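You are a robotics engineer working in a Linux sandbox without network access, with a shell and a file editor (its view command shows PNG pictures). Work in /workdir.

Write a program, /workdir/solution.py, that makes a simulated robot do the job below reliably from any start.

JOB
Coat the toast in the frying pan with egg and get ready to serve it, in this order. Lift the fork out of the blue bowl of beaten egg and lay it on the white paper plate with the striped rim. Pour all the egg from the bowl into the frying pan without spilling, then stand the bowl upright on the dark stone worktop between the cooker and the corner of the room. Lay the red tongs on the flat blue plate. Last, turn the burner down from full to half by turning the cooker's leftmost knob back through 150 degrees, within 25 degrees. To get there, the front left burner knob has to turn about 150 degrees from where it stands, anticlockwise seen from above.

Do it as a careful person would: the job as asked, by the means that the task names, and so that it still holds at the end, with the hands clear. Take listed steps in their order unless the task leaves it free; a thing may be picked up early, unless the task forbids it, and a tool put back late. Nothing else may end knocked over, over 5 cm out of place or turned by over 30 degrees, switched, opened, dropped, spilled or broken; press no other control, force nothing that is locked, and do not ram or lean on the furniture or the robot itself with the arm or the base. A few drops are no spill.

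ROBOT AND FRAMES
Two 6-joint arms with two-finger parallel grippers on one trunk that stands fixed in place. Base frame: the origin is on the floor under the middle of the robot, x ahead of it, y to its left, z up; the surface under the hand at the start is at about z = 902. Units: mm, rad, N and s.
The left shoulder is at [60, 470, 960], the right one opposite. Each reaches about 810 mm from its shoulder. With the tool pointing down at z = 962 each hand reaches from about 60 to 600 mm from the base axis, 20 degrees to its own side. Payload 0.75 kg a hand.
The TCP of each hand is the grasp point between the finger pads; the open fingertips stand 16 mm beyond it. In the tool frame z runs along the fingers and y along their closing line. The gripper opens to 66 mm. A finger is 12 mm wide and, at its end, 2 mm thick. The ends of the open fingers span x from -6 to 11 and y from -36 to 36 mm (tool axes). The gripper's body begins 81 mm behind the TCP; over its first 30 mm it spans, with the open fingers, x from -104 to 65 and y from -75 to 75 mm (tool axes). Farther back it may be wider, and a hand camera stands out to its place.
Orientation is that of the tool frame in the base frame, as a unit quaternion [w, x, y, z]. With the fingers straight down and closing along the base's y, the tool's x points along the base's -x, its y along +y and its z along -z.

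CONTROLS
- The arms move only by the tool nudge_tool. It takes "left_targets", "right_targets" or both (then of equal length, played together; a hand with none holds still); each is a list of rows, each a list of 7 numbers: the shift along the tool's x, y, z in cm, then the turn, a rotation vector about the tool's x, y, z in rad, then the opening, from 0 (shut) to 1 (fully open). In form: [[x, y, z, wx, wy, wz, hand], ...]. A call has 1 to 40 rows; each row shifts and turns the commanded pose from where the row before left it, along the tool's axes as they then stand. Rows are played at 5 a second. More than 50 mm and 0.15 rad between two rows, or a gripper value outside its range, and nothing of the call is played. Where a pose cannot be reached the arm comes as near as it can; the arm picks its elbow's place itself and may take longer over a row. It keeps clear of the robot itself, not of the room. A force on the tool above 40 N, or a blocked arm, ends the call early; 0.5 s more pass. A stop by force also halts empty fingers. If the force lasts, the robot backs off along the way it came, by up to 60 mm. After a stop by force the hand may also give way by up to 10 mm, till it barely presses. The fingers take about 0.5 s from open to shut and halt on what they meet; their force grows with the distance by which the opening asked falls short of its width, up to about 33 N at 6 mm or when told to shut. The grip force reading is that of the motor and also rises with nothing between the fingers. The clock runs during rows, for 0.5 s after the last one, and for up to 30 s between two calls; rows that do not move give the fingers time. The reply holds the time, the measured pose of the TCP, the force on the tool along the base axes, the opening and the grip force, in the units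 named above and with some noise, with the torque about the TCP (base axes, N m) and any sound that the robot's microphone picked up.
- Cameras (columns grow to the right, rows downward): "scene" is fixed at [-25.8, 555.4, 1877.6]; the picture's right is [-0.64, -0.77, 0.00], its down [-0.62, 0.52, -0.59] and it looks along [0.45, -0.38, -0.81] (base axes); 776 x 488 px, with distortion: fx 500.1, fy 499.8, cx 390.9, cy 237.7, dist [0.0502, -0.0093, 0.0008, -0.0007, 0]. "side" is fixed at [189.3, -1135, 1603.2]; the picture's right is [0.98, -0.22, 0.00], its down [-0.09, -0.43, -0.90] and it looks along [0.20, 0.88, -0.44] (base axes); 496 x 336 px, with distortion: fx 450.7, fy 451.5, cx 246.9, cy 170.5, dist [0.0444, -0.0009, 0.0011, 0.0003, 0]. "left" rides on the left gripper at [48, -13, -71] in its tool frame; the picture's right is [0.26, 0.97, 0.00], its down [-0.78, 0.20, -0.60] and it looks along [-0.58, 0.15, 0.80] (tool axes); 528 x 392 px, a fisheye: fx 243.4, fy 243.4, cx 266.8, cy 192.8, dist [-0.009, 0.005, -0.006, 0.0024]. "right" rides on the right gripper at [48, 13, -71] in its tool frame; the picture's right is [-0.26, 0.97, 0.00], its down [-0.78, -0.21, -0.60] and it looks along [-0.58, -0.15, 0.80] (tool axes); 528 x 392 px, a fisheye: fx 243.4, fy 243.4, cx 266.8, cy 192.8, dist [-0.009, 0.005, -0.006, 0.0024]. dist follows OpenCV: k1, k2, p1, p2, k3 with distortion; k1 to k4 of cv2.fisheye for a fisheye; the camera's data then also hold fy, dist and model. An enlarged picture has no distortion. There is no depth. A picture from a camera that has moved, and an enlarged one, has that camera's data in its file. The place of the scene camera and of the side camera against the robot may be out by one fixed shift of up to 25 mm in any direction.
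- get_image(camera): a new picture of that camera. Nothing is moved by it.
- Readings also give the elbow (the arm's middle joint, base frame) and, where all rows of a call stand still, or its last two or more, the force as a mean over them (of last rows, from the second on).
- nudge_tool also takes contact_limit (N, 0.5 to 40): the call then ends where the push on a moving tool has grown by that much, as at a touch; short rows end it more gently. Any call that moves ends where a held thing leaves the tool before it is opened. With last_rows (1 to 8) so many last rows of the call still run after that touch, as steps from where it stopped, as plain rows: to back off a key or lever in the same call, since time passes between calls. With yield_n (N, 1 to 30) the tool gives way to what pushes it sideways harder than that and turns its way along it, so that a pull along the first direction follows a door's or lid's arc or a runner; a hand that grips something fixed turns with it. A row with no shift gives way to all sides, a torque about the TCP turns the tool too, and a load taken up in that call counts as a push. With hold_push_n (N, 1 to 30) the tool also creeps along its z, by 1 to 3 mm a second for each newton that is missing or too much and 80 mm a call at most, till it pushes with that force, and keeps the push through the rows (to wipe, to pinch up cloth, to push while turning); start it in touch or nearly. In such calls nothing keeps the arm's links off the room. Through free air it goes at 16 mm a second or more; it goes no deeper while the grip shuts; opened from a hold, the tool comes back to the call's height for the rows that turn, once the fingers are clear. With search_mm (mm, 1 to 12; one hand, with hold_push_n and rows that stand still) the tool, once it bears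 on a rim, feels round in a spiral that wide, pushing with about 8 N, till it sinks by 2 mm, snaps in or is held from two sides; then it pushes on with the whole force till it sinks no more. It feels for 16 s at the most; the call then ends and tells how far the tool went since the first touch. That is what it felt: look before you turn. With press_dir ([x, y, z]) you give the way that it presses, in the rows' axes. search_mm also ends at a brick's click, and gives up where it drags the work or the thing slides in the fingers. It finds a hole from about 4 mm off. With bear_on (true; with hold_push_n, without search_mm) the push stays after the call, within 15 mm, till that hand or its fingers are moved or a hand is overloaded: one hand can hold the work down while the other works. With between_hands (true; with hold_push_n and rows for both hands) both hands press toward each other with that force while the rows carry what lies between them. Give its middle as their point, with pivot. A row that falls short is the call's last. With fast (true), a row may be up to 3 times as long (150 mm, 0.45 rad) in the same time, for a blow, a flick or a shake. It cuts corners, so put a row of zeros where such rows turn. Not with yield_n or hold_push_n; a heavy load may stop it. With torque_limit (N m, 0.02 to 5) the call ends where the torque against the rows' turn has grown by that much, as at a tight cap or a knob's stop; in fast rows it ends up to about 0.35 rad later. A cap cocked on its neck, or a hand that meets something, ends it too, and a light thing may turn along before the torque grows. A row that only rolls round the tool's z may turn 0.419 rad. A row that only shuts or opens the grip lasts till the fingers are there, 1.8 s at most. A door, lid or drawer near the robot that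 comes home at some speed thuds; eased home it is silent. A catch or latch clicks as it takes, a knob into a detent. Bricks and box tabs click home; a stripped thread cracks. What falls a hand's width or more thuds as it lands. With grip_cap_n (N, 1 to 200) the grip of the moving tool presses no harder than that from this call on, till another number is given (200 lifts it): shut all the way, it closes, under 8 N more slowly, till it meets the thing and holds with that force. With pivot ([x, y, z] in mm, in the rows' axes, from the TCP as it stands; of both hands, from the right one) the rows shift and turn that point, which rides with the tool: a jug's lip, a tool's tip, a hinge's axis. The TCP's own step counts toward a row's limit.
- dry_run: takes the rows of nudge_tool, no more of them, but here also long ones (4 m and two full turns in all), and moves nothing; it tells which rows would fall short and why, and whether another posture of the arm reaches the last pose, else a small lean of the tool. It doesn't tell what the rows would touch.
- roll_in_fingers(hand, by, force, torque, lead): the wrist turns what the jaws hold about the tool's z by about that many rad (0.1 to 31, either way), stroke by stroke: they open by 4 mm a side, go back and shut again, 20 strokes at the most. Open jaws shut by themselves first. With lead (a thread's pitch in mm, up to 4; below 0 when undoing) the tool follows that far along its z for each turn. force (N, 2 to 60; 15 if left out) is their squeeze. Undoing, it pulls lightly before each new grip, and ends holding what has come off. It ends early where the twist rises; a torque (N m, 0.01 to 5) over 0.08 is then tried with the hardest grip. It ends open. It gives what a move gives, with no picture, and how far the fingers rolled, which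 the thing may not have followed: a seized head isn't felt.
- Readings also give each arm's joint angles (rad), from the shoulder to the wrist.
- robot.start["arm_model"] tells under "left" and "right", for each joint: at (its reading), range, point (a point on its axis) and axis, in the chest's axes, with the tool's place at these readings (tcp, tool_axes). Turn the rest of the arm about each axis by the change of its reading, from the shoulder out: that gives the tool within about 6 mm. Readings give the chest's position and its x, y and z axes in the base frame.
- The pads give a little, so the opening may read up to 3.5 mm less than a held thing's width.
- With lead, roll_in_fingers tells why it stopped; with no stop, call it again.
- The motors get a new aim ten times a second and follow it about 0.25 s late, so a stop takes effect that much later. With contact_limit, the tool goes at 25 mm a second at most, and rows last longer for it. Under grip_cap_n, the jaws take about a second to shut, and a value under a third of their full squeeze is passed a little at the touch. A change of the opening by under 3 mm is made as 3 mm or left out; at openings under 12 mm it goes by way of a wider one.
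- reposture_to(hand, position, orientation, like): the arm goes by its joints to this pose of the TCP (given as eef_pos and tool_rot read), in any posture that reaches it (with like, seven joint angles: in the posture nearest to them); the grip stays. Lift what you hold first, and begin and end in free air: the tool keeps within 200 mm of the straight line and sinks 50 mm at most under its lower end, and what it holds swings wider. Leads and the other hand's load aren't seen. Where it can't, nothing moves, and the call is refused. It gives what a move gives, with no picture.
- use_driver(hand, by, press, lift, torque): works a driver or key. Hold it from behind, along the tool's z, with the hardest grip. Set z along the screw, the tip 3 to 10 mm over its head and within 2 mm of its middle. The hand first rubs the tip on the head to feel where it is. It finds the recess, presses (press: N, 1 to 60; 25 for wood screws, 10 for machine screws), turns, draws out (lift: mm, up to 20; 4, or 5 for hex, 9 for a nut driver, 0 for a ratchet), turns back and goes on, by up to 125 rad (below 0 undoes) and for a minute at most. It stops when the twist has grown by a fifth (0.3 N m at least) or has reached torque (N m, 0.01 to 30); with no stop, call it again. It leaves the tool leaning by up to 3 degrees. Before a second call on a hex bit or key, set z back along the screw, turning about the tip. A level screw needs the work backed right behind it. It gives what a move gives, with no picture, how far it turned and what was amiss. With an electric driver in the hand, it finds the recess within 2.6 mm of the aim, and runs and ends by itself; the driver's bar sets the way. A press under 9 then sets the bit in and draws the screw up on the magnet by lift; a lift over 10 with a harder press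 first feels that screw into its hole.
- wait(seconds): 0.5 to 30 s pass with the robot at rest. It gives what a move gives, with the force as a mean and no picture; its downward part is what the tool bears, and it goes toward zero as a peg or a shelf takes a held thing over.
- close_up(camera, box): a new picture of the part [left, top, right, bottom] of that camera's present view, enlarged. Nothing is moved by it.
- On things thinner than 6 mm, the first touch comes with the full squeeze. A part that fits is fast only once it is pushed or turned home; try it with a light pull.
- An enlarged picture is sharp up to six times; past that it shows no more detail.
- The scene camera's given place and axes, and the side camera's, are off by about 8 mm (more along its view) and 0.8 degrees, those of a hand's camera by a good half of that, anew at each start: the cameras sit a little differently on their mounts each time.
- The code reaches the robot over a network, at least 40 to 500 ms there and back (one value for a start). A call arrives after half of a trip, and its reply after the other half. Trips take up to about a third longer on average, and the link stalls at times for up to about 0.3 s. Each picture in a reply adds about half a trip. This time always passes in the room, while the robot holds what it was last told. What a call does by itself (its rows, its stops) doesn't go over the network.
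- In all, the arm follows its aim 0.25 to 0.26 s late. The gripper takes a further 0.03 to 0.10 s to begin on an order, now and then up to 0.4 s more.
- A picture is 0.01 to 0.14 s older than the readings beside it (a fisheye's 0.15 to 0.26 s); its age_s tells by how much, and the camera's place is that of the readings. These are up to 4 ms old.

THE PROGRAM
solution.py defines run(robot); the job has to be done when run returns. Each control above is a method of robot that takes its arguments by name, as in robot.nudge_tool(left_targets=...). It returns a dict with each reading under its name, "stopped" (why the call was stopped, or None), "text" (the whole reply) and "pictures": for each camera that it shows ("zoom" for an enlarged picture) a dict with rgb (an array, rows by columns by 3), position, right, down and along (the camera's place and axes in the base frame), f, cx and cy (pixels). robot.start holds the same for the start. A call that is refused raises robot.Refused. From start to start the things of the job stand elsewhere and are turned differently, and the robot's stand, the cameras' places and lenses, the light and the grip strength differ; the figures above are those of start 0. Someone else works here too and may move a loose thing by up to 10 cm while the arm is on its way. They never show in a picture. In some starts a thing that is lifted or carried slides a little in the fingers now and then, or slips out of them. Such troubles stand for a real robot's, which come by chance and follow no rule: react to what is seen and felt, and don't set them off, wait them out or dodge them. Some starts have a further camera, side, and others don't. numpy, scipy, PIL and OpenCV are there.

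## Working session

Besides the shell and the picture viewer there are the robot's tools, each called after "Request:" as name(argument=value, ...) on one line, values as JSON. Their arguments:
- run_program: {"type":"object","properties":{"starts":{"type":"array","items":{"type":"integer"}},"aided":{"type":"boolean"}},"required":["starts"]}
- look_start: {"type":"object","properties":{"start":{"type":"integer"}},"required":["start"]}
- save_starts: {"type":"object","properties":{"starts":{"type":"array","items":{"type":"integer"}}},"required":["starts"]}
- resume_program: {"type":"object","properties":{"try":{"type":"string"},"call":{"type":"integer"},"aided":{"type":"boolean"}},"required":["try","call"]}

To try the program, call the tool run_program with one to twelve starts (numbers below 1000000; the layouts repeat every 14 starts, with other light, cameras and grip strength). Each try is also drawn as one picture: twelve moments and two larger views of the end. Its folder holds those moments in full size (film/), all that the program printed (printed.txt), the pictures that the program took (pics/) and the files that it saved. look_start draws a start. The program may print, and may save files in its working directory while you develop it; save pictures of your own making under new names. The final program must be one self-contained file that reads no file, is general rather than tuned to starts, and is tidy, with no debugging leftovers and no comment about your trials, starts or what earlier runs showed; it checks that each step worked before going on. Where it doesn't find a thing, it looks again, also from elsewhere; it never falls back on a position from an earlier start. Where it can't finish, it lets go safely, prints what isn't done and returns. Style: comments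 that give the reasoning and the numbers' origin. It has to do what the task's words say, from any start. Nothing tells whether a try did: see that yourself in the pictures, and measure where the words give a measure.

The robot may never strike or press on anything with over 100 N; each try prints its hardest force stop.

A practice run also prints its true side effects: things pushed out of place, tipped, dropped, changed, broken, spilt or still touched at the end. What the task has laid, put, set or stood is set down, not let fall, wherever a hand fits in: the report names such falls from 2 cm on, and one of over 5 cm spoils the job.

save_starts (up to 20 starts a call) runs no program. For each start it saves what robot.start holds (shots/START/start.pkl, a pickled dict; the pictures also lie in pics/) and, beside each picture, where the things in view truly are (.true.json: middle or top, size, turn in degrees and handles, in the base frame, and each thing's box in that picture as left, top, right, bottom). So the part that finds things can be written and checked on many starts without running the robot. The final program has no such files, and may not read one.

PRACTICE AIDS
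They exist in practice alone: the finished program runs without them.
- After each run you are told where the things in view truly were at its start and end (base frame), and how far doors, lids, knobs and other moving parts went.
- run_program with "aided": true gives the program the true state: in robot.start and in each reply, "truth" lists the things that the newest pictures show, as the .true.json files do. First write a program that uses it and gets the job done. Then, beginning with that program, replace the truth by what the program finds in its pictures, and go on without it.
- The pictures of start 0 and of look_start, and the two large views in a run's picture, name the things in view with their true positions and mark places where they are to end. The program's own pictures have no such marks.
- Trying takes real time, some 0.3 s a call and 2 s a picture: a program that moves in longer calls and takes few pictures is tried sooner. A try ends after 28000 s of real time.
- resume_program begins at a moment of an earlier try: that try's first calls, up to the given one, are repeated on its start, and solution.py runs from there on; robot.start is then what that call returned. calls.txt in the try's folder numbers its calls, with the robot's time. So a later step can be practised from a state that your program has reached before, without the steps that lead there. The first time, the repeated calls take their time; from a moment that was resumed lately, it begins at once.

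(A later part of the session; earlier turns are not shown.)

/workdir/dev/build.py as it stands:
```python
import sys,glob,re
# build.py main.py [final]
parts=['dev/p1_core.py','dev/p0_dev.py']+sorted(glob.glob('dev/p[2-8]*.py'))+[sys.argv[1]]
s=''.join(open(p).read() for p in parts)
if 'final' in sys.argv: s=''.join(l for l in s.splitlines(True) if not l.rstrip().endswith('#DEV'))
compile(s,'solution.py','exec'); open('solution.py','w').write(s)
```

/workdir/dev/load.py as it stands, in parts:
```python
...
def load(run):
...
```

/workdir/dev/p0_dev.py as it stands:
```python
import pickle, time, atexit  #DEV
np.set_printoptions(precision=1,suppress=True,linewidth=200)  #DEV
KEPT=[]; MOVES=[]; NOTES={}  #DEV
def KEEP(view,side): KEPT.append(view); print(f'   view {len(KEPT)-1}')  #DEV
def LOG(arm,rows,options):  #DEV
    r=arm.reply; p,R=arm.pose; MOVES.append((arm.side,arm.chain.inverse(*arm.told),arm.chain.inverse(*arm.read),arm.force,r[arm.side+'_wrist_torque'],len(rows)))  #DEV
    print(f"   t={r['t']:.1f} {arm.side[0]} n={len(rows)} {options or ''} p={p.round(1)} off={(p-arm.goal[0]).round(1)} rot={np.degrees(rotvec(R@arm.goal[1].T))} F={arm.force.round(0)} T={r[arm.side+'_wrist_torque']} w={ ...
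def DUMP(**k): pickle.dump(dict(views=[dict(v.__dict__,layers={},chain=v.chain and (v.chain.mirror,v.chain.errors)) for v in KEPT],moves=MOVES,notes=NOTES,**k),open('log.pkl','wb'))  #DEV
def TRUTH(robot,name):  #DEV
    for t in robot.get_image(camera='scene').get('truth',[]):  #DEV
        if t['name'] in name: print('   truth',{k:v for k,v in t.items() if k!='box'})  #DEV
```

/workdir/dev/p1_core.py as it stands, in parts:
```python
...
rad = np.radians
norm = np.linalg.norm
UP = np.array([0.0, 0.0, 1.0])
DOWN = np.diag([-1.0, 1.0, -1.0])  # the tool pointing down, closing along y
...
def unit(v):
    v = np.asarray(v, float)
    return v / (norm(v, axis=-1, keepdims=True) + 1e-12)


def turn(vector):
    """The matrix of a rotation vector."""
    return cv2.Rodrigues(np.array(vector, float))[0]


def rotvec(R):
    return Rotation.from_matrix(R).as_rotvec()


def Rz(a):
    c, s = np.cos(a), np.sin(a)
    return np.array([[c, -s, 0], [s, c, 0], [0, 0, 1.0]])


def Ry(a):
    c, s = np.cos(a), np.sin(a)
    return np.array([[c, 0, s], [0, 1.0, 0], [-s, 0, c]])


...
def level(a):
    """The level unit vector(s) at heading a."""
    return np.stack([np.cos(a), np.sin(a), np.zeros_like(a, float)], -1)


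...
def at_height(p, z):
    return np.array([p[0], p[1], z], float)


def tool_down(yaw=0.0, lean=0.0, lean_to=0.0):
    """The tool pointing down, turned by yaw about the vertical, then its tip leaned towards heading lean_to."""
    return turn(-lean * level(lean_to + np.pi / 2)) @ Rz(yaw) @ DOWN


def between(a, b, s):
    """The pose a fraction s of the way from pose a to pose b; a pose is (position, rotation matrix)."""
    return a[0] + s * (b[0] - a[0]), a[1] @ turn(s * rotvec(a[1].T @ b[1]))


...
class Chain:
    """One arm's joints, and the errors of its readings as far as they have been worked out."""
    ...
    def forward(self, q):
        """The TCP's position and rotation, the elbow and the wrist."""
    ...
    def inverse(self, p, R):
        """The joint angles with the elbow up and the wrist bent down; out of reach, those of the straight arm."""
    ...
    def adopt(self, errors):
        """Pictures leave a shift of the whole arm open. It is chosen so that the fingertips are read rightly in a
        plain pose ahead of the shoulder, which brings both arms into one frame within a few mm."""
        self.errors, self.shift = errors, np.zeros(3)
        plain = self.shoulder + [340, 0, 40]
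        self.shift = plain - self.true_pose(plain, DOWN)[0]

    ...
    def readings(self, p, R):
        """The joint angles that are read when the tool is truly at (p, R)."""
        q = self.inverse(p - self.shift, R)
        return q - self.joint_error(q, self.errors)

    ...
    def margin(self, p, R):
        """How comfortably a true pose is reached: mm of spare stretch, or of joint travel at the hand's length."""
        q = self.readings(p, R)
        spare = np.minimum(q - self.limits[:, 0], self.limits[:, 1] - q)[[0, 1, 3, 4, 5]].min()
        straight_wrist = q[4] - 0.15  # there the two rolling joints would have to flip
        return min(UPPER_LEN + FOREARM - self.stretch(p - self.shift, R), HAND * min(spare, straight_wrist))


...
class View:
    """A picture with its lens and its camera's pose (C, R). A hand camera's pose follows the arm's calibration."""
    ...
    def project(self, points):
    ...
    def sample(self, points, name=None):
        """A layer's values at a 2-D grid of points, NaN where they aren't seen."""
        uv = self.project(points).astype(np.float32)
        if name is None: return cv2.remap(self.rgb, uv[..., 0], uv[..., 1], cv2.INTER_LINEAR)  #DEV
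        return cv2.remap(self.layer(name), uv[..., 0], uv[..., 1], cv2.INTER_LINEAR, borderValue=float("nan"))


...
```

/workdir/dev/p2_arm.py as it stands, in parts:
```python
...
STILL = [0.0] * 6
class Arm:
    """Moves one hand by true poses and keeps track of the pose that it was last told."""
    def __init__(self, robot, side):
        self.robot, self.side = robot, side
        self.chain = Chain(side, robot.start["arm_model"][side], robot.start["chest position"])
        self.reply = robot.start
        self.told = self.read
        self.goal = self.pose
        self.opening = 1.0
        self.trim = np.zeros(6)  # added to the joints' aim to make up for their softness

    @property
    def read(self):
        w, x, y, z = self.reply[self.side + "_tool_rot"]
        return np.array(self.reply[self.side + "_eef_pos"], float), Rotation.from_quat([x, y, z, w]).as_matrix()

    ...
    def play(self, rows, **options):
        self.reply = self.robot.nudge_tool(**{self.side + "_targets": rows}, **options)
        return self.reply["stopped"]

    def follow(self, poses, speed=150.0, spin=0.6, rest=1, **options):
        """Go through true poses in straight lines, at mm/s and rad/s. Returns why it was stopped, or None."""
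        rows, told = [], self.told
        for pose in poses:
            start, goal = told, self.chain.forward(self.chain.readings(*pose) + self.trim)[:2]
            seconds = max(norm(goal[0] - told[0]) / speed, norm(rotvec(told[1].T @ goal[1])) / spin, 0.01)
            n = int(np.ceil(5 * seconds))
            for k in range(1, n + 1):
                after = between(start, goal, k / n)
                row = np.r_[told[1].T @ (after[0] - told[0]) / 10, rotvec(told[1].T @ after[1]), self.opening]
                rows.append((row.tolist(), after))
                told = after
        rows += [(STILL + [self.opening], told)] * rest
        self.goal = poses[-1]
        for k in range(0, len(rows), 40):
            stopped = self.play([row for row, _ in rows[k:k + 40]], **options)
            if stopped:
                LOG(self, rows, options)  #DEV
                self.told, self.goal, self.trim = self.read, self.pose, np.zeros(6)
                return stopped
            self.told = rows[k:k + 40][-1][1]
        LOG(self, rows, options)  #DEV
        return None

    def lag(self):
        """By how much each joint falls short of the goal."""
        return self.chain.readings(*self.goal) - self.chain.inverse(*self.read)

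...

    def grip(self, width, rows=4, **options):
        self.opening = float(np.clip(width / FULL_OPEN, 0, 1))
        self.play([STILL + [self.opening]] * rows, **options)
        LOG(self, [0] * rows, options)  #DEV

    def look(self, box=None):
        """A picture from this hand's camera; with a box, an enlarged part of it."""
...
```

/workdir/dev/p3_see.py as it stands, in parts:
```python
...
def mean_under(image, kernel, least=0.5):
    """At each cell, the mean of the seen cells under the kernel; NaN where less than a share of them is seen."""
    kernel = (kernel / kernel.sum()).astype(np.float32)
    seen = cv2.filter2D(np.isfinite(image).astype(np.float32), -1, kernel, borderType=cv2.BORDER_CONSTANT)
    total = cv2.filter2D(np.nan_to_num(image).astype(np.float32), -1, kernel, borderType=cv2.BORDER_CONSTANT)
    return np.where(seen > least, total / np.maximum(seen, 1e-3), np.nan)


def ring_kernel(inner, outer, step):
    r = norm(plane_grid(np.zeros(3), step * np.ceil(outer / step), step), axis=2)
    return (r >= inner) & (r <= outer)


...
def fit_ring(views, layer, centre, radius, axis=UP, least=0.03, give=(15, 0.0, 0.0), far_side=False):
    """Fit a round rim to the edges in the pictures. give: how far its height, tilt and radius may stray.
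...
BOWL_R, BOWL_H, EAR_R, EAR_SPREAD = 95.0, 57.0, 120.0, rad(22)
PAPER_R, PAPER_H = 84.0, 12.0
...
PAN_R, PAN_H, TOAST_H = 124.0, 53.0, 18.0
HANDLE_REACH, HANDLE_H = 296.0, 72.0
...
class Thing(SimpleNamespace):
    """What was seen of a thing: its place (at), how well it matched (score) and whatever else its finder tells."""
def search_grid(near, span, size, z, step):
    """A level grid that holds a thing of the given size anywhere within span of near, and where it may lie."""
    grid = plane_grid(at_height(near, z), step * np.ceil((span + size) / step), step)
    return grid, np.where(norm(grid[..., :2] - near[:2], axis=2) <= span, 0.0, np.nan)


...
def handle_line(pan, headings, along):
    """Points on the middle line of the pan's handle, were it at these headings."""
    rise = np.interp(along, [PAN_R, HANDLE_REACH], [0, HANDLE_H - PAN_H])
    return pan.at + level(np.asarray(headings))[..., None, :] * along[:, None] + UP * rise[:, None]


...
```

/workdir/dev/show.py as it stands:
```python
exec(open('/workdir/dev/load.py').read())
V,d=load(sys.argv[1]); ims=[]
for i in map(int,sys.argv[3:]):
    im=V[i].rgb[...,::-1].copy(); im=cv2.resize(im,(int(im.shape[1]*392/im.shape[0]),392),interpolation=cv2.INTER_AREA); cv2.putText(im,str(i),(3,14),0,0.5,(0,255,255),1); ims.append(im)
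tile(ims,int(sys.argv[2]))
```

```bash
cd /workdir; python3 - <<'E'
s=open('dev/p2_arm.py').read()
a=s.index('    def follow'); b=s.index('    def grip')
s=s[:a]+'''    def follow(self, poses, speed=150.0, spin=0.6, rest=1, free=True, **options):
        """Go through true poses in straight lines, at mm/s and rad/s. Returns why it was stopped, or None.

        Friction makes each joint stop short, by an amount that depends on which way it last turned. That lag is
        added to its aim, and learned anew from every move that is free of contact.
        """
        start, told, rows = self.pose, self.told, []
        turned_at, joints = self.chain.inverse(*self.read), np.arange(6)
        for pose in poses:
            seconds = max(norm(pose[0] - start[0]) / speed, norm(rotvec(start[1].T @ pose[1])) / spin, 0.01)
            n = int(np.ceil(5 * seconds))
            for k in range(1, n + 1):
                q = self.chain.readings(*between(start, pose, k / n))
                moves = np.abs(q - turned_at) > 0.003
                self.way, turned_at = np.where(moves, q > turned_at, self.way), np.where(moves, q, turned_at)
                aim = self.chain.forward(q + self.lag[self.way, joints])[:2]
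                shift, twist = told[1].T @ (aim[0] - told[0]), rotvec(told[1].T @ aim[1])
                parts = int(max(norm(shift) / 49, norm(twist) / 0.148)) + 1  # a row's limits
                for j in range(parts):
                    rows.append(np.r_[turn(-twist * j / parts) @ shift / parts / 10, twist / parts, self.opening])
                told = aim
            start = pose
        rows = [row.tolist() for row in rows] + [STILL + [self.opening]] * rest
        self.goal = poses[-1]
        for k in range(0, len(rows), 40):
            stopped = self.play(rows[k:k + 40], **options)
            if stopped:
                LOG(self, rows, options)  #DEV
                self.told = self.read
                return stopped
        self.told = told
        if free:
            self.lag[self.way, joints] = np.clip(self.chain.inverse(*told) - self.chain.inverse(*self.read), -0.09, 0.09)
        LOG(self, rows, options)  #DEV
        return None

    def settle(self, within=1.5, tries=4):
        """Aim at the goal again until the TCP is within so many mm of it."""
        for _ in range(tries):
            if norm(self.goal[0] - self.pose[0]) < within or self.follow([self.goal], speed=60):
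                break

'''+s[b:]
s=s.replace('''        self.trim = np.zeros(6)  # added to the joints' aim to make up for their softness
''','''        self.way = np.zeros(6, int)  # 1 where a joint's reading last went up
        self.lag = np.zeros((2, 6))  # by that way and by joint
''')
open('dev/p2_arm.py','w').write(s)
E
cat > /tmp/a.py <<'E'
exec(open('/workdir/dev/load.py').read())
V,d=load('008_start3')
c=np.array([537,539,928.])
for i in (16,17):
    print(fit_ring([V[i]],'light',c,84,give=(6,0,0)))
    view=V[i]; grid, allowed = search_grid(c, 100, 105, 917 + PAPER_H, 2)
    white = view.sample(grid, "white")
    stripes = np.abs(white - mean_under(white, np.ones((7, 7))))
    for s in mean_under(white, ring_kernel(0, 55, 2)) - mean_under(white, ring_kernel(92, 104, 2), 0.4), 6 * mean_under(stripes, ring_kernel(68, 78, 2)): print(s[len(s)//2,len(s)//2])
E
python3 /tmp/a.py; tail -3 runs/008_start3/calls.txt | cut -c1-200
```

```text
(array([536.7, 540.3, 928.6]), array([-0.,  0.,  1.]), np.float64(83.99999999998334), np.float64(0.40555555555555556), np.float64(0.863013698630137))
nan
1.0522454
(array([536.3, 540. , 927.6]), array([-0.,  0.,  1.]), np.float64(83.99999999967784), np.float64(0.2722222222222222), np.float64(0.9591836734693877))
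nan
nan
72 82.2 s get_image
73 84.0 s nudge_tool
74 84.1 s get_image
```

```bash
cd /workdir; cat > dev/resume.py <<'E'

_MODEL={'left':{'point':[[60,470,-48],[60,470,0]],'range':[[-3.05433, 3.05433], [-1.81514, 1.22173],[0,0], [0.03491, 3.10669], [-3.05433, 3.05433], [-1.8326, 2.19911], [-3.05433, 3.05433]]}}
_MODEL['right']=dict(_MODEL['left'],point=[[60,-470,-48],[60,-470,0]])
def RESTORE(robot,errs):
    print(list(robot.start))
    r=robot.wait(seconds=0.5); r['arm_model']=_MODEL; r['chest position']=[0,0,960]; robot.start=r
    out=[]
    for side,e in zip(('left','right'),errs):
        a=Arm(robot,side); a.chain.adopt(np.array(e)); a.goal=a.pose; a.opening=1.0 if a.width>60 else 0.0 if r[side+'_gripper_force']>10 else a.width/66; out.append(a)
    return out
E3=[[0, -0.0018052400914167716, -0.026720391633226256, -0.02493501357190771, 0.03643847671938947, 0.041331342954672015, -7.786090778059712, 6.783534308579941, 5.3629993717766755, 0.0017842845152535528, -0.0017505043658108705, -0.0010444684679203303],
 [0, 0.0055657310996664305, -0.043484199683491716, 0.017848564127363752, -0.05829804745203469, -0.07065145824008541, -2.072994548688083, -2.847738899048277, 3.6086128389314718, -0.0026934215761903637, 0.002016908021096437, -0.001094919905415778]]
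def run(robot):
    try: run2(robot)
    finally: DUMP()
def ZOOM(arm,target,size):
    v=View(dict(arm.robot.get_image(camera=arm.side)['pictures'][arm.side]),arm.chain,arm.read,arm.width); KEEP(v,arm.side)
    c=v.project(target); h=size/2/norm(target-v.C)*243
    return arm.look(np.clip([c[0]-h,c[1]-h,c[0]+h,c[1]+h],0,[528,392,528,392]))
E
cat > /tmp/x.py <<'E'
def rim_grip(sig,lam,flip,depth=10):
    R=Ry(sig)@turn([lam,0,0])@Rz(np.pi/2+np.pi*flip)@DOWN
    return np.array([91-0.2*depth,12*np.sin(lam),-depth]),R
def run2(robot):
    L,Rr=RESTORE(robot,E3); top=917; c=np.array([568,266,974.4])
    Rr.follow([(np.array([400,-200,1150.]),tool_down(0.8,0.6,0.8)),(np.array([400,60,1075.]),tool_down(rad(50),rad(45),rad(50)))])
    g=rim_grip(rad(15),rad(-30),1); B=Rz(rad(95)); p=c+B@g[0]; R=B@g[1]; print(p,L.chain.margin(p,R))
    L.follow([(L.pose[0]+40*UP,L.pose[1]),(p+80*UP,R)]); L.look()
    L.opening=36/66; L.follow([(p+35*UP,R)],speed=60); L.settle(); L.follow([(p,R)],speed=40); L.settle(); L.look(); ZOOM(Rr,p,140)
    L.grip(0); L.look(); ZOOM(Rr,p,140); TRUTH(robot,['plastic bowl'])
    L.follow([(p+60*UP,R)],speed=40,rest=3); L.settle(); v=L.look(); ZOOM(Rr,p+60*UP,140); TRUTH(robot,['plastic bowl'])
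    print(fit_ring([v],'b-r',c+60*UP,95,give=(20,0.3,0),far_side=True),fit_ring([v],'yellow',c+18*UP,80,give=(20,0.3,3)))
E
cat dev/resume.py /tmp/x.py > dev/x2.py; python3 dev/build.py dev/x2.py
```

```text
(no output)
```

Request:
resume_program(try="008_start3", call=74, aided=true)

```text
start 3: the program ran to its end; ended at 110 s after 28 calls; force stops 0; side effects: egg bowl is still touched; picture: runs/009_start3/film.png
truly, at the start (base frame, mm): salad fork middle [564.0, 267.0, 930.0], turned -6.0 degrees; paper plate middle [536.0, 539.0, 923.0], turned 93.0 degrees; plastic bowl middle [565.0, 266.0, 943.0], turned -16.0 degrees; frying pan middle [516.0, 25.0, 955.0], turned 155.0 degrees; corner worktop top [700.0, 410.0, 914.0], turned -90.0 degrees; tongs middle [465.0, -285.0, 929.0], turned -90.0 degrees; side plate middle [608.0, -330.0, 924.0], turned -93.0 degrees; front left burner knob middle [350.0, 52.0, 901.0], turned to 300.0 degrees (shut 0.0, open 300.0); rear right burner knob middle [350.0, -443.0, 901.0], turned to 0.0 degrees (shut 0.0, open 300.0); front right burner knob middle [350.0, -532.0, 901.0], turned to 0.0 degrees (shut 0.0, open 300.0); oven dial middle [339.0, -335.0, 899.0], turned to 0.0 degrees (shut 0.0, open 280.0); rear left burner knob middle [350.0, -37.0, 901.0], turned to 0.0 degrees (shut 0.0, open 300.0)
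truly, at the end (base frame, mm): salad fork middle [532.0, 550.0, 940.0], turned 26.0 degrees; paper plate middle [536.0, 539.0, 923.0], turned 93.0 degrees; plastic bowl middle [569.0, 268.0, 1008.0], turned -14.0 degrees; frying pan middle [516.0, 25.0, 955.0], turned 155.0 degrees; tongs middle [465.0, -285.0, 929.0], turned -90.0 degrees; side plate middle [608.0, -330.0, 924.0], turned -93.0 degrees; front left burner knob middle [350.0, 52.0, 901.0], turned to 300.0 degrees (shut 0.0, open 300.0); butter pat middle [556.0, 513.0, 921.0]; rear left burner knob middle [350.0, -37.0, 901.0], turned to 0.0 degrees (shut 0.0, open 300.0); paper napkin middle [786.0, 329.0, 915.0], its own corners [[702.0, 373.0, 914.0], [769.0, 236.0, 915.0], [769.0, 236.0, 916.0], [702.0, 373.0, 915.0]], 53% lying open; buttered toast middle [589.0, -8.0, 926.0]; paper napkin middle [791.0, 316.0, 914.0], its own corners [[717.0, 375.0, 914.0], [757.0, 229.0, 914.0], [757.0, 229.0, 915.0], [717.0, 375.0, 915.0]], 53% lying open; coconut pouch middle [864.0, 454.0, 991.0], turned -83.0 degrees; paper straw middle [895.0, 402.0, 1022.0], turned 94.0 degrees; paper straw middle [897.0, 411.0, 1022.0], turned -42.0 degrees; paper straw middle [902.0, 390.0, 1022.0], turned -167.0 degrees
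truly, parts that move: front left burner knob turns from 0 (shut) to 300 (open) degrees: 300 at the start, 300 to 300 on the way, 300 at the end; rear right burner knob turns from 0 (shut) to 300 (open) degrees: 0 at the start, 0 to 0 on the way, 0 at the end; front right burner knob turns from 0 (shut) to 300 (open) degrees: 0 at the start, 0 to 0 on the way, 0 at the end; oven dial turns from 0 (shut) to 280 (open) degrees: 0 at the start, 0 to 0 on the way, 0 at the end; rear left burner knob turns from 0 (shut) to 300 (open) degrees: 0 at the start, 0 to 0 on the way, 0 at the end; coffee maker switch slides from 0 (shut) to 16 (open) mm: 0 at the start, 0 to 0 on the way, 0 at the end; coffee maker lid turns from 0 (shut) to 95 (open) degrees: -0 at the start, -0 to -0 on the way, -0 at the end; right browning dial turns from 0 (shut) to 250 (open) degrees: 100 at the start, 100 to 100 on the way, 100 at the end
8873486072
   t=92.2 l n=10  p=[ 564.4  356.  1041. ] off=[-1.8  0.8 -3.4] rot=[ 0.7  0.4 -0.4] F=[20. -3.  5.] T=[0.01, 0.46, -0.07] w=66.0 g=0.1 
   view 0
   t=93.8 l n=5  p=[ 567.1  355.6 1016.2] off=[ 0.9  0.4 16.8] rot=[ 0.7 -2.1 -0.4] F=[ 2. -1.  8.] T=[0.14, 0.5, -0.07] w=36.1 g=0.1 
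   t=95.0 l n=3  p=[565.4 352.7 999.8] off=[-0.8 -2.5  0.4] rot=[-0.1 -0.2 -0.3] F=[ 3. -0.  8.] T=[0.2, 0.46, -0.11] w=36.1 g=0.1 
   t=96.0 l n=2  p=[565.4 353.9 998.9] off=[-0.8 -1.3 -0.5] rot=[-0.2 -0.1 -0.1] F=[-0.  0.  6.] T=[0.08, 0.39, -0.05] w=36.1 g=0.1 
   t=96.9 l n=2  p=[565.3 356.7 997. ] off=[-0.9  1.5 -2.4] rot=[0.4 0.2 0.3] F=[-9. -0. -0.] T=[-0.17, -0.41, 0.05] w=36.1 g=0.1 
   t=97.9 l n=2  p=[565.1 355.6 996.5] off=[-1.1  0.4 -2.9] rot=[-0.1  0.4  0.1] F=[-6.  0.  0.] T=[0.11, 0.05, -0.01] w=36.1 g=0.0 
   t=99.6 l n=6  p=[565.6 356.7 964.2] off=[-0.6  1.5 -0.2] rot=[ 0.1  0.1 -0.2] F=[ 3. -1.  8.] T=[0.15, 0.48, -0.09] w=36.1 g=0.0 
   t=100.6 l n=2  p=[567.  357.3 962.5] off=[ 0.8  2.1 -1.9] rot=[ 0.1 -0.   0.4] F=[ 5. -0.  6.] T=[-0.02, 0.45, -0.04] w=36.1 g=0.1 
   t=101.5 l n=2  p=[566.5 357.5 962. ] off=[ 0.3  2.3 -2.4] rot=[0.2 0.2 0.3] F=[-1.  1.  2.] T=[-0.02, -0.41, 0.0] w=36.1 g=0.1 
   t=102.5 l n=2  p=[564.9 354.6 961.9] off=[-1.4 -0.6 -2.5] rot=[-0.1  0.5 -0. ] F=[ 5. -2. -6.] T=[0.04, -0.42, 0.06] w=36.1 g=0.1 
   t=103.5 l n=2  p=[564.8 354.5 962.1] off=[-1.5 -0.7 -2.3] rot=[-0.1  0.5  0.1] F=[ 3.  1. -7.] T=[-0.05, -0.19, 0.04] w=36.1 g=0.0 
   view 1
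   view 2
   view 3
   t=105.3 l n=4  p=[565.  353.5 963.1] off=[-1.2 -1.7 -1.3] rot=[-0.   0.2 -0.2] F=[11. -2. -1.] T=[0.3, 0.37, -0.01] w=3.2 g=32.4 
   view 4
   view 5
   view 6
   truth {'name': 'plastic bowl', 'centre': [568.0, 267.0, 946.0], 'size': [228.0, 176.0, 58.0], 'yaw': -14.0, 'tilt': 2, 'foot_top_z': [912.0, 979.0]}
   t=108.4 l n=11  p=[ 565.4  352.4 1017.4] off=[-0.8 -2.7 -7. ] rot=[ 0.5  0.7 -1. ] F=[ -0.   0. -13.] T=[0.07, -0.4, 0.06] w=3.2 g=33.2 
   t=109.4 l n=2  p=[ 565.8  354.6 1024.5] off=[-0.4 -0.5  0.1] rot=[ 0.2  0.1 -0.4] F=[  5.  -1. -10.] T=[0.16, -0.01, 0.0] w=3.2 g=32.4 
   view 7
   view 8
   view 9
   truth {'name': 'plastic bowl', 'centre': [569.0, 268.0, 1008.0], 'size': [228.0, 176.0, 58.0], 'yaw': -14.0, 'tilt': 2, 'foot_top_z': [974.0, 1042.0]}
(array([ 568. ,  266. , 1034.4]), array([0., 0., 1.]), np.float64(95.0), np.float64(0.0), 0.0) (array([568. , 266. , 992.4]), array([0., 0., 1.]), np.float64(80.0), np.float64(0.1111111111111111), 0.0)
```

```bash
cd /workdir; head -8 runs/009_start3/printed.txt | cut -c1-400; python3 dev/show.py 009_start3 4 0 1 4 7 3 6 8 9
```

```text
['stopped', 'text', 't', 'left_eef_pos', 'left_tool_rot', 'left_ft_force', 'left_wrist_torque', 'left_width', 'left_gripper_force', 'left_joint angles', 'left_elbow', 'right_eef_pos', 'right_tool_rot', 'right_ft_force', 'right_wrist_torque', 'right_width', 'right_gripper_force', 'right_joint angles', 'right_elbow', 'chest position', 'chest axes', 'taken', 'truth', 'pictures', 'arm_model']
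   t=89.6 r n=19  p=[ 395.9   59.5 1078.5] off=[-4.1 -0.5  3.5] rot=[-0.7 -0.7  0. ] F=[-10. -19.  -5.] T=[-0.11, 0.19, 0.01] w=66.0 g=0.1 
[566.2 355.2 964.4] 91.45228873486072
   t=92.2 l n=10  p=[ 564.4  356.  1041. ] off=[-1.8  0.8 -3.4] rot=[ 0.7  0.4 -0.4] F=[20. -3.  5.] T=[0.01, 0.46, -0.07] w=66.0 g=0.1 
   view 0
   t=93.8 l n=5  p=[ 567.1  355.6 1016.2] off=[ 0.9  0.4 16.8] rot=[ 0.7 -2.1 -0.4] F=[ 2. -1.  8.] T=[0.14, 0.5, -0.07] w=36.1 g=0.1 
   t=95.0 l n=3  p=[565.4 352.7 999.8] off=[-0.8 -2.5  0.4] rot=[-0.1 -0.2 -0.3] F=[ 3. -0.  8.] T=[0.2, 0.46, -0.11] w=36.1 g=0.1 
   t=96.0 l n=2  p=[565.4 353.9 998.9] off=[-0.8 -1.3 -0.5] rot=[-0.2 -0.1 -0.1] F=[-0.  0.  6.] T=[0.08, 0.39, -0.05] w=36.1 g=0.1 
```

View /tmp/m.png

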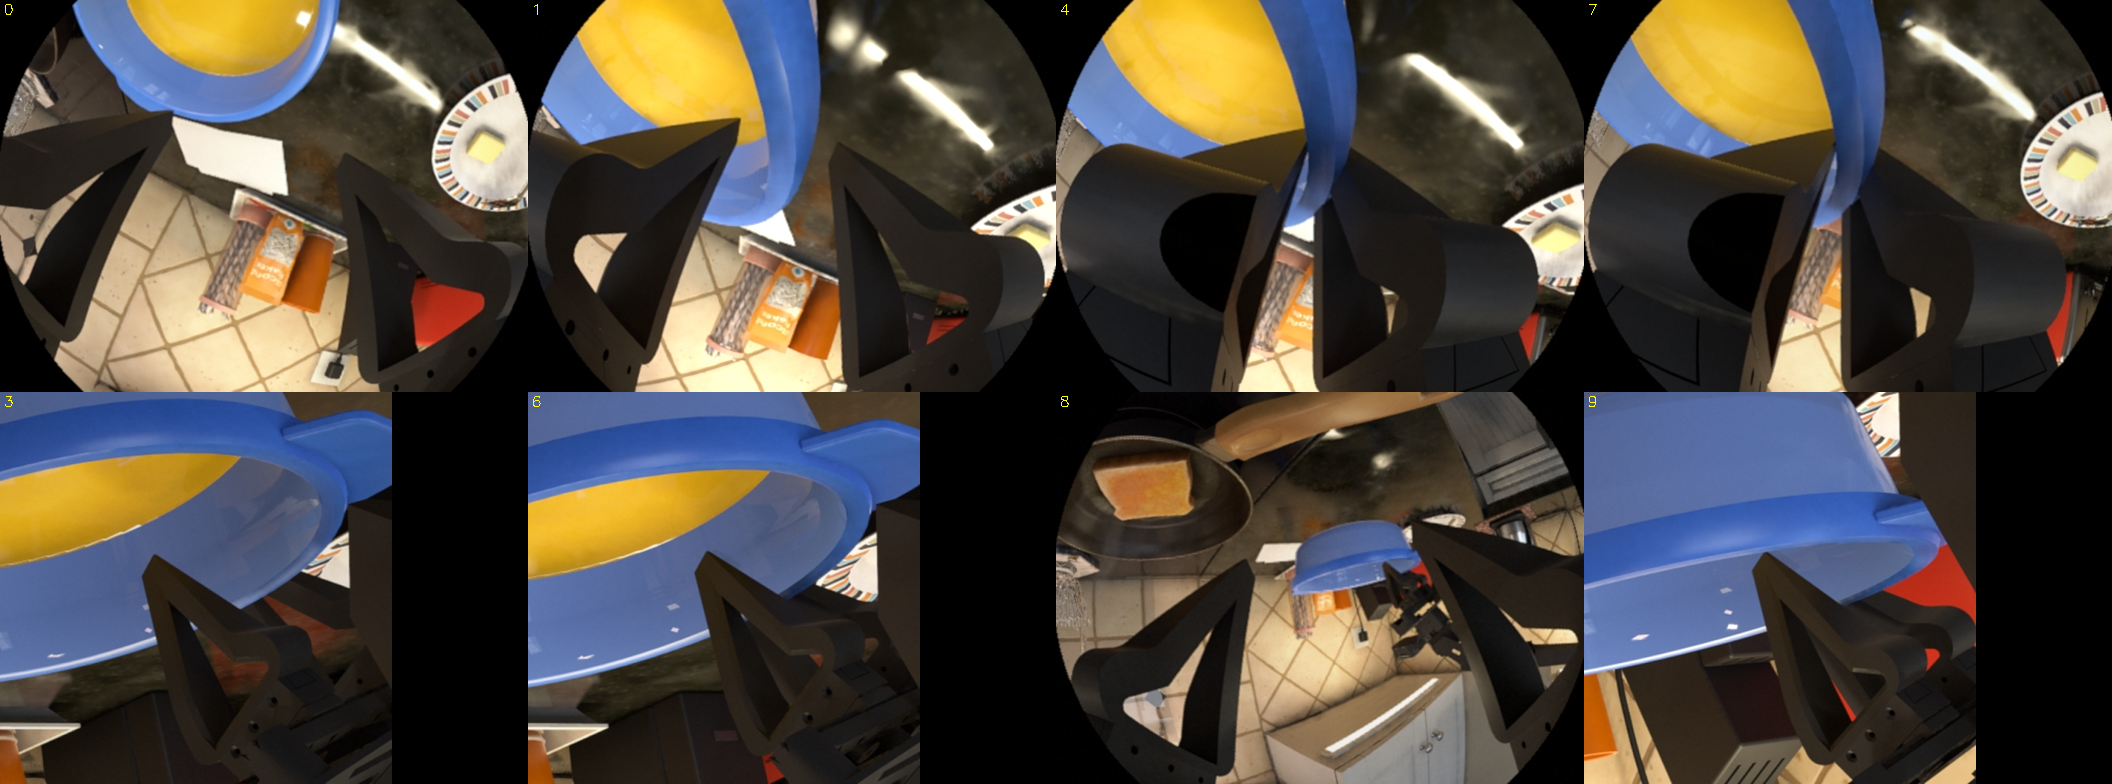

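```bash
cd /workdir; cat > /tmp/x.py <<'E'
def rim_grip(sig,lam,flip,depth=10):
    R=Ry(sig)@turn([lam,0,0])@Rz(np.pi/2+np.pi*flip)@DOWN
    return np.array([89.5-0.2*depth,12*np.sin(lam),-depth]),R
def pourpose(g,lip,psi,al,th):
    T=turn(th*level(psi+np.pi/2)); c=lip-T@(88*level(psi)); B=T@Rz(psi+al); return c+B@g[0],B@g[1]
G=rim_grip(rad(13),rad(-30),1); TOAST=np.array([596,-12,935.]); PSI,AL=rad(-150),rad(-110)
def PP(th):
    lip=at_height(TOAST+20*level(rad(138))-8*level(PSI),917+np.interp(th,[0,15,30,60,90],[140,128,110,86,75]))
    return pourpose(G,lip,PSI,AL,rad(th))
def run2(robot):
    L,Rr=RESTORE(robot,E3); top=917
    Rr.follow([(np.array([400,-150,1130.]),tool_down(rad(50),rad(35),rad(50))),(np.array([470,-240,1090.]),tool_down(rad(60),rad(35),rad(60)))]); Rr.look()
    L.follow([(L.pose[0]+25*UP,L.pose[1])],speed=40); L.settle(3,2)
    L.follow([PP(10)],speed=80,spin=0.3); L.settle(3,2); L.look(); Rr.look()
    last=10
    for th in (25,35,45,55,70,85,100,115):
        L.follow([PP(t) for t in np.linspace(last,th,4)[1:]],speed=60,spin=0.15,rest=3); last=th
        Rr.look(); L.look()
        if th in (45,85): TRUTH(robot,['plastic bowl','frying pan'])
    print(L.reply['text'])
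E
cat dev/resume.py /tmp/x.py > dev/x3.py; python3 dev/build.py dev/x3.py; cat > /tmp/a.py <<'E'
exec(open('/workdir/dev/load.py').read()); exec(open('/workdir/dev/x3.py').read())
ch=RESTORE and Chain('left',_MODEL['left'],[0,0,960]); ch.adopt(np.array(E3[0]))
H=np.array([[x,y,z] for xs,ys,zs in [((-15,28),(-76,76),(-78,-100)),((45,65),(-28,2),(-72,-93)),((-110,-35),(-22,22),(-98,-140)),((-30,30),(-30,30),(-200,))] for x in xs for y in ys for z in zs])
for th in (10,25,45,70,85,100,115):
    p,R=PP(th); P=p+H@R.T; print(th,p,round(ch.margin(p,R)),np.degrees(ch.readings(p,R)),P[P[:,2].argmin()],H[P[:,2].argmin()],P[:,1].min())
E
python3 /tmp/a.py; tail -1 runs/009_start3/calls.txt
```

```text
10 [ 654.9  136.5 1060.6] -11 [ 34.9  54.3  11.7 -19.   77.2  41.5] [ 559.3  127.2 1074.3] [ 65   2 -72] 59.075724147589696
25 [ 648.6  132.9 1076.2] 11 [ 39.   44.2  33.8 -36.3  61.4  50.1] [ 552.5  123.3 1066.7] [ 65   2 -72] 48.815704927549405
45 [ 629.8  122.  1095.3] 41 [ 44.5  37.   54.  -66.5  52.4  70.3] [ 544.6   87.  1054. ] [ 65 -28 -72] 32.808046135610326
70 [ 592.7  100.6 1112. ] 72 [  50.1   36.1   68.  -102.2   59.7   92.3] [ 509.4   75.2 1034.1] [ 65 -28 -93] 8.414011750041368
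85 [ 565.9   85.2 1116.1] 84 [  52.3   38.2   72.8 -118.5   69.    99.1] [ 393.8   42.5 1014.3] [  30  -30 -200] -3.386276465570802
100 [ 537.9   69.  1115.4] 91 [  53.3   41.7   75.5 -132.3   79.3  101.3] [393.6  42.4 973. ] [  30  -30 -200] -13.25269641687784
115 [ 510.6   53.2 1108.2] 84 [  53.1   46.1   76.3 -145.3   89.2  100.3] [402.3  47.4 934.9] [  30  -30 -200] -26.220347294620396
102 109.8 s get_image
```

```bash
cd /workdir; cat > dev/p5_plan.py <<'E'


# ---------------------------------------------------------------- planning round the things

def box_points(xs, ys, zs):
    return np.array([[x, y, z] for x in xs for y in ys for z in zs], float)


def hand_points(arm, pose):
    """Points that outline the hand behind its fingers, and the forearm; the task's sizes, refined by pictures."""
    side = 13 * arm.chain.mirror
    own = np.vstack([box_points((-15, 28), (-76, -38, 0, 38, 76), (-78, -100)),  # the fingers' rail
                     box_points((45, 66), (side - 16, side + 16), (-70, -95)),  # the camera
                     box_points((-110, -70), (-22, 22), (-98, -140)),  # the bracket opposite it
                     box_points((-35, 35), (-40, 40), (-135, -170, -215))])  # the wrist
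    elbow, wrist = arm.chain.forward(arm.chain.readings(*pose))[2:]
    return np.vstack([pose[0] + own @ pose[1].T, np.linspace(wrist, elbow, 6) - 35 * UP])


class Room:
    """What one arm knows of the worktop's height and of where the things stand."""

    def __init__(self, top):
        self.top = top
        self.bowl = self.paper = self.pan = self.handle = self.plate = self.tongs = None

    def rise(self, points, gap, bowl=False):
        """How far the points have to be raised to pass gap mm above and beside all that stands on the worktop."""
        discs = [(self.pan.at, PAN_R, PAN_H)]
        if self.handle:
            line = handle_line(self.pan, self.handle.yaw, np.linspace(PAN_R, HANDLE_REACH - 10, 9))
            discs += [(p, 19, p[2] - self.pan.at[2] + PAN_H + 9) for p in line]
        if self.paper:
            discs.append((self.paper.at, PAPER_R, 38))  # with the fork on it
        if bowl:
            discs.append((self.bowl.at, BOWL_R, BOWL_H))
            discs += [(self.bowl.at + s * 85 * level(self.bowl.ears), 38, BOWL_H) for s in (-1, 1)]
        centres, radii, heights = (np.array(column) for column in zip(*discs))
        over = norm(points[:, None, :2] - centres[:, :2], axis=2) < radii + gap
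        floor = (over * heights).max(1)
        floor[points[:, 0] > self.pan.at[0] + 175 - gap] = 250  # tall things stand along the wall
        return (self.top + floor + gap - points[:, 2]).max()


# The bowl's own frame: origin in the middle of its rim, z up, x towards the grip.
LIP_R, WALL_FLARE = 88.0, rad(13)
BOWL_BODY = np.vstack([r * level(np.arange(0, 2 * np.pi, np.pi / 8)) + [0, 0, z]
                       for r, z in ((BOWL_R, 0), (BOWL_R, -10), (78, -BOWL_H), (40, -BOWL_H))])
TILTS = rad([0, 11, 22, 33, 44, 55, 66, 77, 88, 100])  # past 77 degrees the wall slopes down to the lip


def rim_grip(lean, flip):
    """The tool astride the wall, 10 mm below the rim, leaned along the wall so that the wrist can stay back."""
    return (np.array([LIP_R - 1, 12 * np.sin(lean), -10]),
            Ry(WALL_FLARE) @ turn([lean, 0, 0]) @ Rz(np.pi / 2 + np.pi * flip) @ DOWN)


def compose(a, b):
    return a[0] + a[1] @ b[0], a[1] @ b[1]


def invert(a):
    return -a[1].T @ a[0], a[1].T


def pour_pose(arm, room, grip, pour, tilt):
    """The bowl's pose at a tilt, as low as it may be, and the height of its lip above the worktop.

    pour is the heading of the stream, the lip's place round the rim from the grip, and how far from the toast's
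    middle towards the shoulder the stream lands.
    """
    towards, lip_at, short = pour
    home = unit(at_height(arm.chain.shoulder - room.pan.toast, 0))
    # Egg starts to run at about 30 degrees; before that the bowl may stay nearer, where the arm reaches better.
    # The stream carries some 15 mm beyond the lip.
    lip = room.pan.toast + home * (short + np.interp(tilt, rad([0, 22]), [55, 0])) - 15 * level(towards)
    tipped = turn(tilt * level(towards + np.pi / 2))
    bowl = at_height(lip, room.top) - tipped @ (LIP_R * level(towards)), tipped @ Rz(towards - lip_at)
    height = max(room.rise(bowl[0] + BOWL_BODY @ bowl[1].T, 20),
                 room.rise(hand_points(arm, compose((bowl[0] + 80 * UP, bowl[1]), grip)) - 80 * UP, 28))
    return (bowl[0] + height * UP, bowl[1]), height


def pour_cost(arm, room, grip, pour):
    """Low where the arm has reach to spare and the egg falls a short way onto the toast's middle."""
    spare, fall = np.inf, 0.0
    for tilt in TILTS[[2, 9, 0, 4, 6, 8]]:
        bowl, height = pour_pose(arm, room, grip, pour, tilt)
        spare = min(spare, arm.chain.margin(*compose(bowl, grip)))
        fall = max(fall, height - np.interp(tilt, rad([0, 22, 44, 100]), [200, 130, 105, 120]))
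        if spare < 5 or fall > 50:
            return np.inf
    return 2 * max(0, 35 - spare) + fall + 0.4 * pour[2]


def pours_for(arm, room, grip):
    """For each place of the lip round the rim, the best pour with this grip: {place: (cost, pour)}."""
    best = {}
    for lip_at in rad([-135, -120, -105, -90, -75, 75, 90, 105, 120, 135]):
        options = [(pour_cost(arm, room, grip, pour), pour) for towards in rad(np.arange(-180, 180, 15))
                   for pour in [(towards, lip_at, 35.0)]]
        cost, pour = min(options)
        if cost < np.inf:
            best[lip_at] = min((pour_cost(arm, room, grip, p), p) for p in [pour[:2] + (s,) for s in (5.0, 20.0, 35.0)])
    return best
E
cat > /tmp/a.py <<'E'
exec(open('/workdir/dev/load.py').read())
V,d=load('008_start3'); n=d['notes']
room=Room(n['top']); 
for k in('bowl','paper','pan','handle'): setattr(room,k,Thing(**n[k]))
arm=SimpleNamespace(chain=d['ch']['left'])
for lean in (-45,-30,-15,15,30,45):
    for flip in (0,1):
        t=time.time(); g=rim_grip(rad(lean),flip); b=pours_for(arm,room,g)
        print(lean,flip,[(round(np.degrees(k)),round(c),round(np.degrees(p[0])),p[2]) for k,(c,p) in b.items()],round(time.time()-t,1))
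E
python3 /tmp/a.py
```

```text
-45 0 [(105, 86, -120, 35.0), (120, 18, -120, 35.0), (135, 10, -135, 20.0)] 0.1
-45 1 [(105, 50, -120, 35.0), (120, 16, -120, 35.0), (135, 10, -135, 20.0)] 0.1
-30 0 [(105, 72, -135, 35.0), (120, 42, -135, 35.0), (135, 67, -135, 35.0)] 0.1
-30 1 [(90, 90, -135, 35.0), (105, 42, -135, 35.0), (120, 42, -135, 35.0), (135, 67, -135, 35.0)] 0.1
-15 0 [] 0.1
-15 1 [] 0.1
15 0 [] 0.1
15 1 [] 0.1
30 0 [(-135, 53, 45, 35.0), (-120, 37, 45, 35.0), (-105, 43, 60, 35.0), (-90, 54, 75, 35.0), (-75, 97, 75, 35.0)] 0.1
30 1 [(-135, 53, 45, 35.0), (-120, 37, 45, 35.0), (-105, 47, 45, 35.0)] 0.1
45 0 [(-135, 10, 45, 20.0), (-120, 10, 45, 20.0), (-105, 16, 45, 35.0)] 0.1
45 1 [(-135, 10, 45, 20.0), (-120, 10, 45, 20.0), (-105, 47, 45, 35.0)] 0.1
```

```bash
cd /workdir; cat >> dev/resume.py <<'E'
def ROOM3():
    room=Room(917.); room.bowl=Thing(at=np.array([568,266,974.4]),ears=rad(164)); room.paper=Thing(at=np.array([537,539,928.]))
    room.pan=Thing(at=np.array([597,-10.3,969.7]),toast=np.array([596,-12,935.])); room.handle=Thing(yaw=2.6965); return room
E
cat > /tmp/x.py <<'E'
def run2(robot):
    L,Rr=RESTORE(robot,E3); room=ROOM3(); G=rim_grip(rad(-30),1); pour=(rad(-135),rad(120),35.)
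    PP=lambda th: compose(pour_pose(L,room,G,pour,rad(th))[0],G)
    Rr.follow([(np.array([400,-150,1130.]),tool_down(rad(50),rad(35),rad(50))),(np.array([470,-260,1080.]),tool_down(rad(65),rad(40),rad(65)))]); Rr.look()
    L.follow([(L.pose[0]+25*UP,L.pose[1])],speed=40); L.settle(3,2)
    L.follow([PP(0)],speed=80,spin=0.3); L.settle(3,2); L.look(); Rr.look()
    last=0
    for th in (22,33,44,55,70,85,100):
        print(th,pour_pose(L,room,G,pour,rad(th))[1],L.chain.margin(*PP(th)))
        L.follow([PP(t) for t in np.linspace(last,th,3)[1:]],speed=60,spin=0.15,rest=3); last=th
        Rr.look(); L.look()
        if th in (44,85): TRUTH(robot,['plastic bowl','frying pan'])
    print(L.reply['text'])
E
cat dev/resume.py /tmp/x.py > dev/x3.py; python3 dev/build.py dev/x3.py
```

```text
(no output)
```

Request:
resume_program(try="009_start3", call=102, aided=true)

```text
start 3: the program ran to its end; ended at 144 s after 32 calls; force stops 0; side effects: egg bowl tipped; egg bowl is still touched; picture: runs/010_start3/film.png
truly, at the start (base frame, mm): salad fork middle [564.0, 267.0, 930.0], turned -6.0 degrees; paper plate middle [536.0, 539.0, 923.0], turned 93.0 degrees; plastic bowl middle [565.0, 266.0, 943.0], turned -16.0 degrees; frying pan middle [516.0, 25.0, 955.0], turned 155.0 degrees; corner worktop top [700.0, 410.0, 914.0], turned -90.0 degrees; tongs middle [465.0, -285.0, 929.0], turned -90.0 degrees; side plate middle [608.0, -330.0, 924.0], turned -93.0 degrees; front left burner knob middle [350.0, 52.0, 901.0], turned to 300.0 degrees (shut 0.0, open 300.0); rear right burner knob middle [350.0, -443.0, 901.0], turned to 0.0 degrees (shut 0.0, open 300.0); front right burner knob middle [350.0, -532.0, 901.0], turned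 to 0.0 degrees (shut 0.0, open 300.0); oven dial middle [339.0, -335.0, 899.0], turned to 0.0 degrees (shut 0.0, open 280.0); rear left burner knob middle [350.0, -37.0, 901.0], turned to 0.0 degrees (shut 0.0, open 300.0)
truly, at the end (base frame, mm): salad fork middle [532.0, 550.0, 940.0], turned 26.0 degrees; paper plate middle [536.0, 539.0, 923.0], turned 93.0 degrees; plastic bowl middle [588.0, 30.0, 1086.0], turned -55.0 degrees; frying pan middle [516.0, 25.0, 955.0], turned 155.0 degrees; corner worktop top [700.0, 410.0, 914.0], turned -90.0 degrees; tongs middle [465.0, -285.0, 929.0], turned -90.0 degrees; side plate middle [608.0, -330.0, 924.0], turned -93.0 degrees; front left burner knob middle [350.0, 52.0, 901.0], turned to 300.0 degrees (shut 0.0, open 300.0); buttered toast middle [589.0, -8.0, 926.0]; oven dial middle [339.0, -335.0, 899.0], turned to 0.0 degrees (shut 0.0, open 280.0); rear right burner knob middle [350.0, -443.0, 901.0], turned to 0.0 degrees (shut 0.0, open 300.0); rear left burner knob middle [350.0, -37.0, 901.0], turned to 0.0 degrees (shut 0.0, open 300.0); front right burner knob middle [350.0, -532.0, 901.0], turned to 0.0 degrees (shut 0.0, open 300.0); crystal basket middle [861.0, -217.0, 1037.0], turned -71.0 degrees; marbled trivet middle [861.0, -212.0, 920.0], turned -90.0 degrees; paper napkin middle [791.0, 316.0, 914.0], its own corners [[717.0, 375.0, 914.0], [757.0, 229.0, 914.0], [757.0, 229.0, 915.0], [717.0, 375.0, 915.0]], 53% lying open
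truly, parts that move: front left burner knob turns from 0 (shut) to 300 (open) degrees: 300 at the start, 300 to 300 on the way, 300 at the end; rear right burner knob turns from 0 (shut) to 300 (open) degrees: 0 at the start, 0 to 0 on the way, 0 at the end; front right burner knob turns from 0 (shut) to 300 (open) degrees: 0 at the start, 0 to 0 on the way, 0 at the end; oven dial turns from 0 (shut) to 280 (open) degrees: 0 at the start, 0 to 0 on the way, 0 at the end; rear left burner knob turns from 0 (shut) to 300 (open) degrees: 0 at the start, 0 to 0 on the way, 0 at the end; right cancel button slides from 0 (shut) to 2 (open) mm: -0 at the start, -0 to -0 on the way, -0 at the end; coffee maker lid turns from 0 (shut) to 95 (open) degrees: -0 at the start, -0 to -0 on the way, -0 at the end; left cancel button slides from 0 (shut) to 2 (open) mm: -0 at the start, -0 to -0 on the way, -0 at the end
786 35.80617954259105
   t=130.8 l n=11  p=[ 603.5  147.4 1114. ] off=[-0.4 -0.2  2.6] rot=[-0.1 -0.2 -0.2] F=[ 23. -23.   4.] T=[0.11, 0.21, 0.1] w=2.8 g=33.0 
   view 7
   view 8
   truth {'name': 'plastic bowl', 'centre': [638.0, 81.0, 1067.0], 'size': [228.0, 176.0, 58.0], 'yaw': -16.0, 'tilt': 45, 'foot_top_z': [945.0, 1188.0]}
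   truth {'name': 'frying pan', 'centre': [516.0, 25.0, 955.0], 'size': [418.0, 244.0, 81.0], 'yaw': 155.0, 'tilt': 0, 'foot_top_z': [914.0, 995.0], 'handles': [[393.0, 81.0, 985.0]]}
55 96.95571560412384 43.808151808567345
   t=133.9 l n=11  p=[ 590.7  133.3 1121.8] off=[ 0.  -1.1  1.6] rot=[-0.1 -0.2 -0.6] F=[ 5. -5.  4.] T=[-0.01, 0.2, -0.15] w=2.5 g=32.5 
   view 9
   view 10
70 82.4711643120313 54.39541192557647
   t=137.2 l n=13  p=[ 570.7  113.3 1127.9] off=[1.6 0.4 3.4] rot=[ 0.  -0.1 -0.3] F=[ 4. -3.  5.] T=[-0.07, 0.25, -0.42] w=2.3 g=32.7 
   view 11
   view 12
85 80.03527485873803 60.302028954102525
   t=140.7 l n=13  p=[ 547.1   88.  1130.7] off=[ 2.2 -0.6 -1.6] rot=[ 0.2  0.1 -0.2] F=[ 4. -5.  4.] T=[0.06, 0.37, -0.42] w=2.3 g=33.0 
   view 13
   view 14
   truth {'name': 'plastic bowl', 'centre': [606.0, 45.0, 1081.0], 'size': [228.0, 176.0, 58.0], 'yaw': -46.0, 'tilt': 86, 'foot_top_z': [938.0, 1224.0]}
   truth {'name': 'frying pan', 'centre': [516.0, 25.0, 955.0], 'size': [418.0, 244.0, 81.0], 'yaw': 155.0, 'tilt': 0, 'foot_top_z': [914.0, 995.0], 'handles': [[393.0, 81.0, 985.0]]}
100 79.09326342060467 65.12718455280174
   t=144.1 l n=13  p=[ 521.9   63.1 1132.9] off=[ 2.3 -0.2  0.5] rot=[1.  0.2 0.2] F=[ 4. -4.  4.] T=[0.05, 0.44, -0.36] w=2.3 g=33.3 
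   view 15
   view 16
t: 144.1
left_eef_pos: [521.6, 64.3, 1125.9]
left_tool_rot: [0.752, 0.121, 0.514, 0.394]
left_ft_force: [4.2, -4.6, 4.8]
left_mean force: [4.05, -4.22, 4.33]
left_wrist_torque: [0.05, 0.44, -0.36]
left_width: 2.3
left_gripper_force: 33.3
left_joint angles: [1.002, 0.764, 0.0, 1.136, -2.108, 1.45, 1.293]
left_elbow: [194.9, 259.1, 1135.0]
right_eef_pos: [473.7, -260.0, 1076.3]
right_tool_rot: [0.249, -0.487, 0.812, 0.204]
right_ft_force: [-2.4, -1.6, 1.3]
right_mean force: [-2.83, -0.5, 0.48]
right_wrist_torque: [-0.06, -0.01, -0.03]
right_width: 66.0
right_gripper_force: 0.1
right_joint angles: [0.25, 0.086, 0.0, 1.548, 0.581, 1.169, -0.972]
right_elbow: [143.1, -449.1, 1253.9]
left joints allow a turn about the tool's z of: [4.363, -1.745]
chest position: [-0.2, -0.1, 959.9]
chest axes: [[1.0, 0.0, 0.0], [0.0, 1.0, 0.0], [0.0, 0.0, 1.0]]
```

```bash
cd /workdir; python3 dev/show.py 010_start3 4 2 3 5 7 9 11 13 15 1 6 10 16
```

```text
(no output)
```

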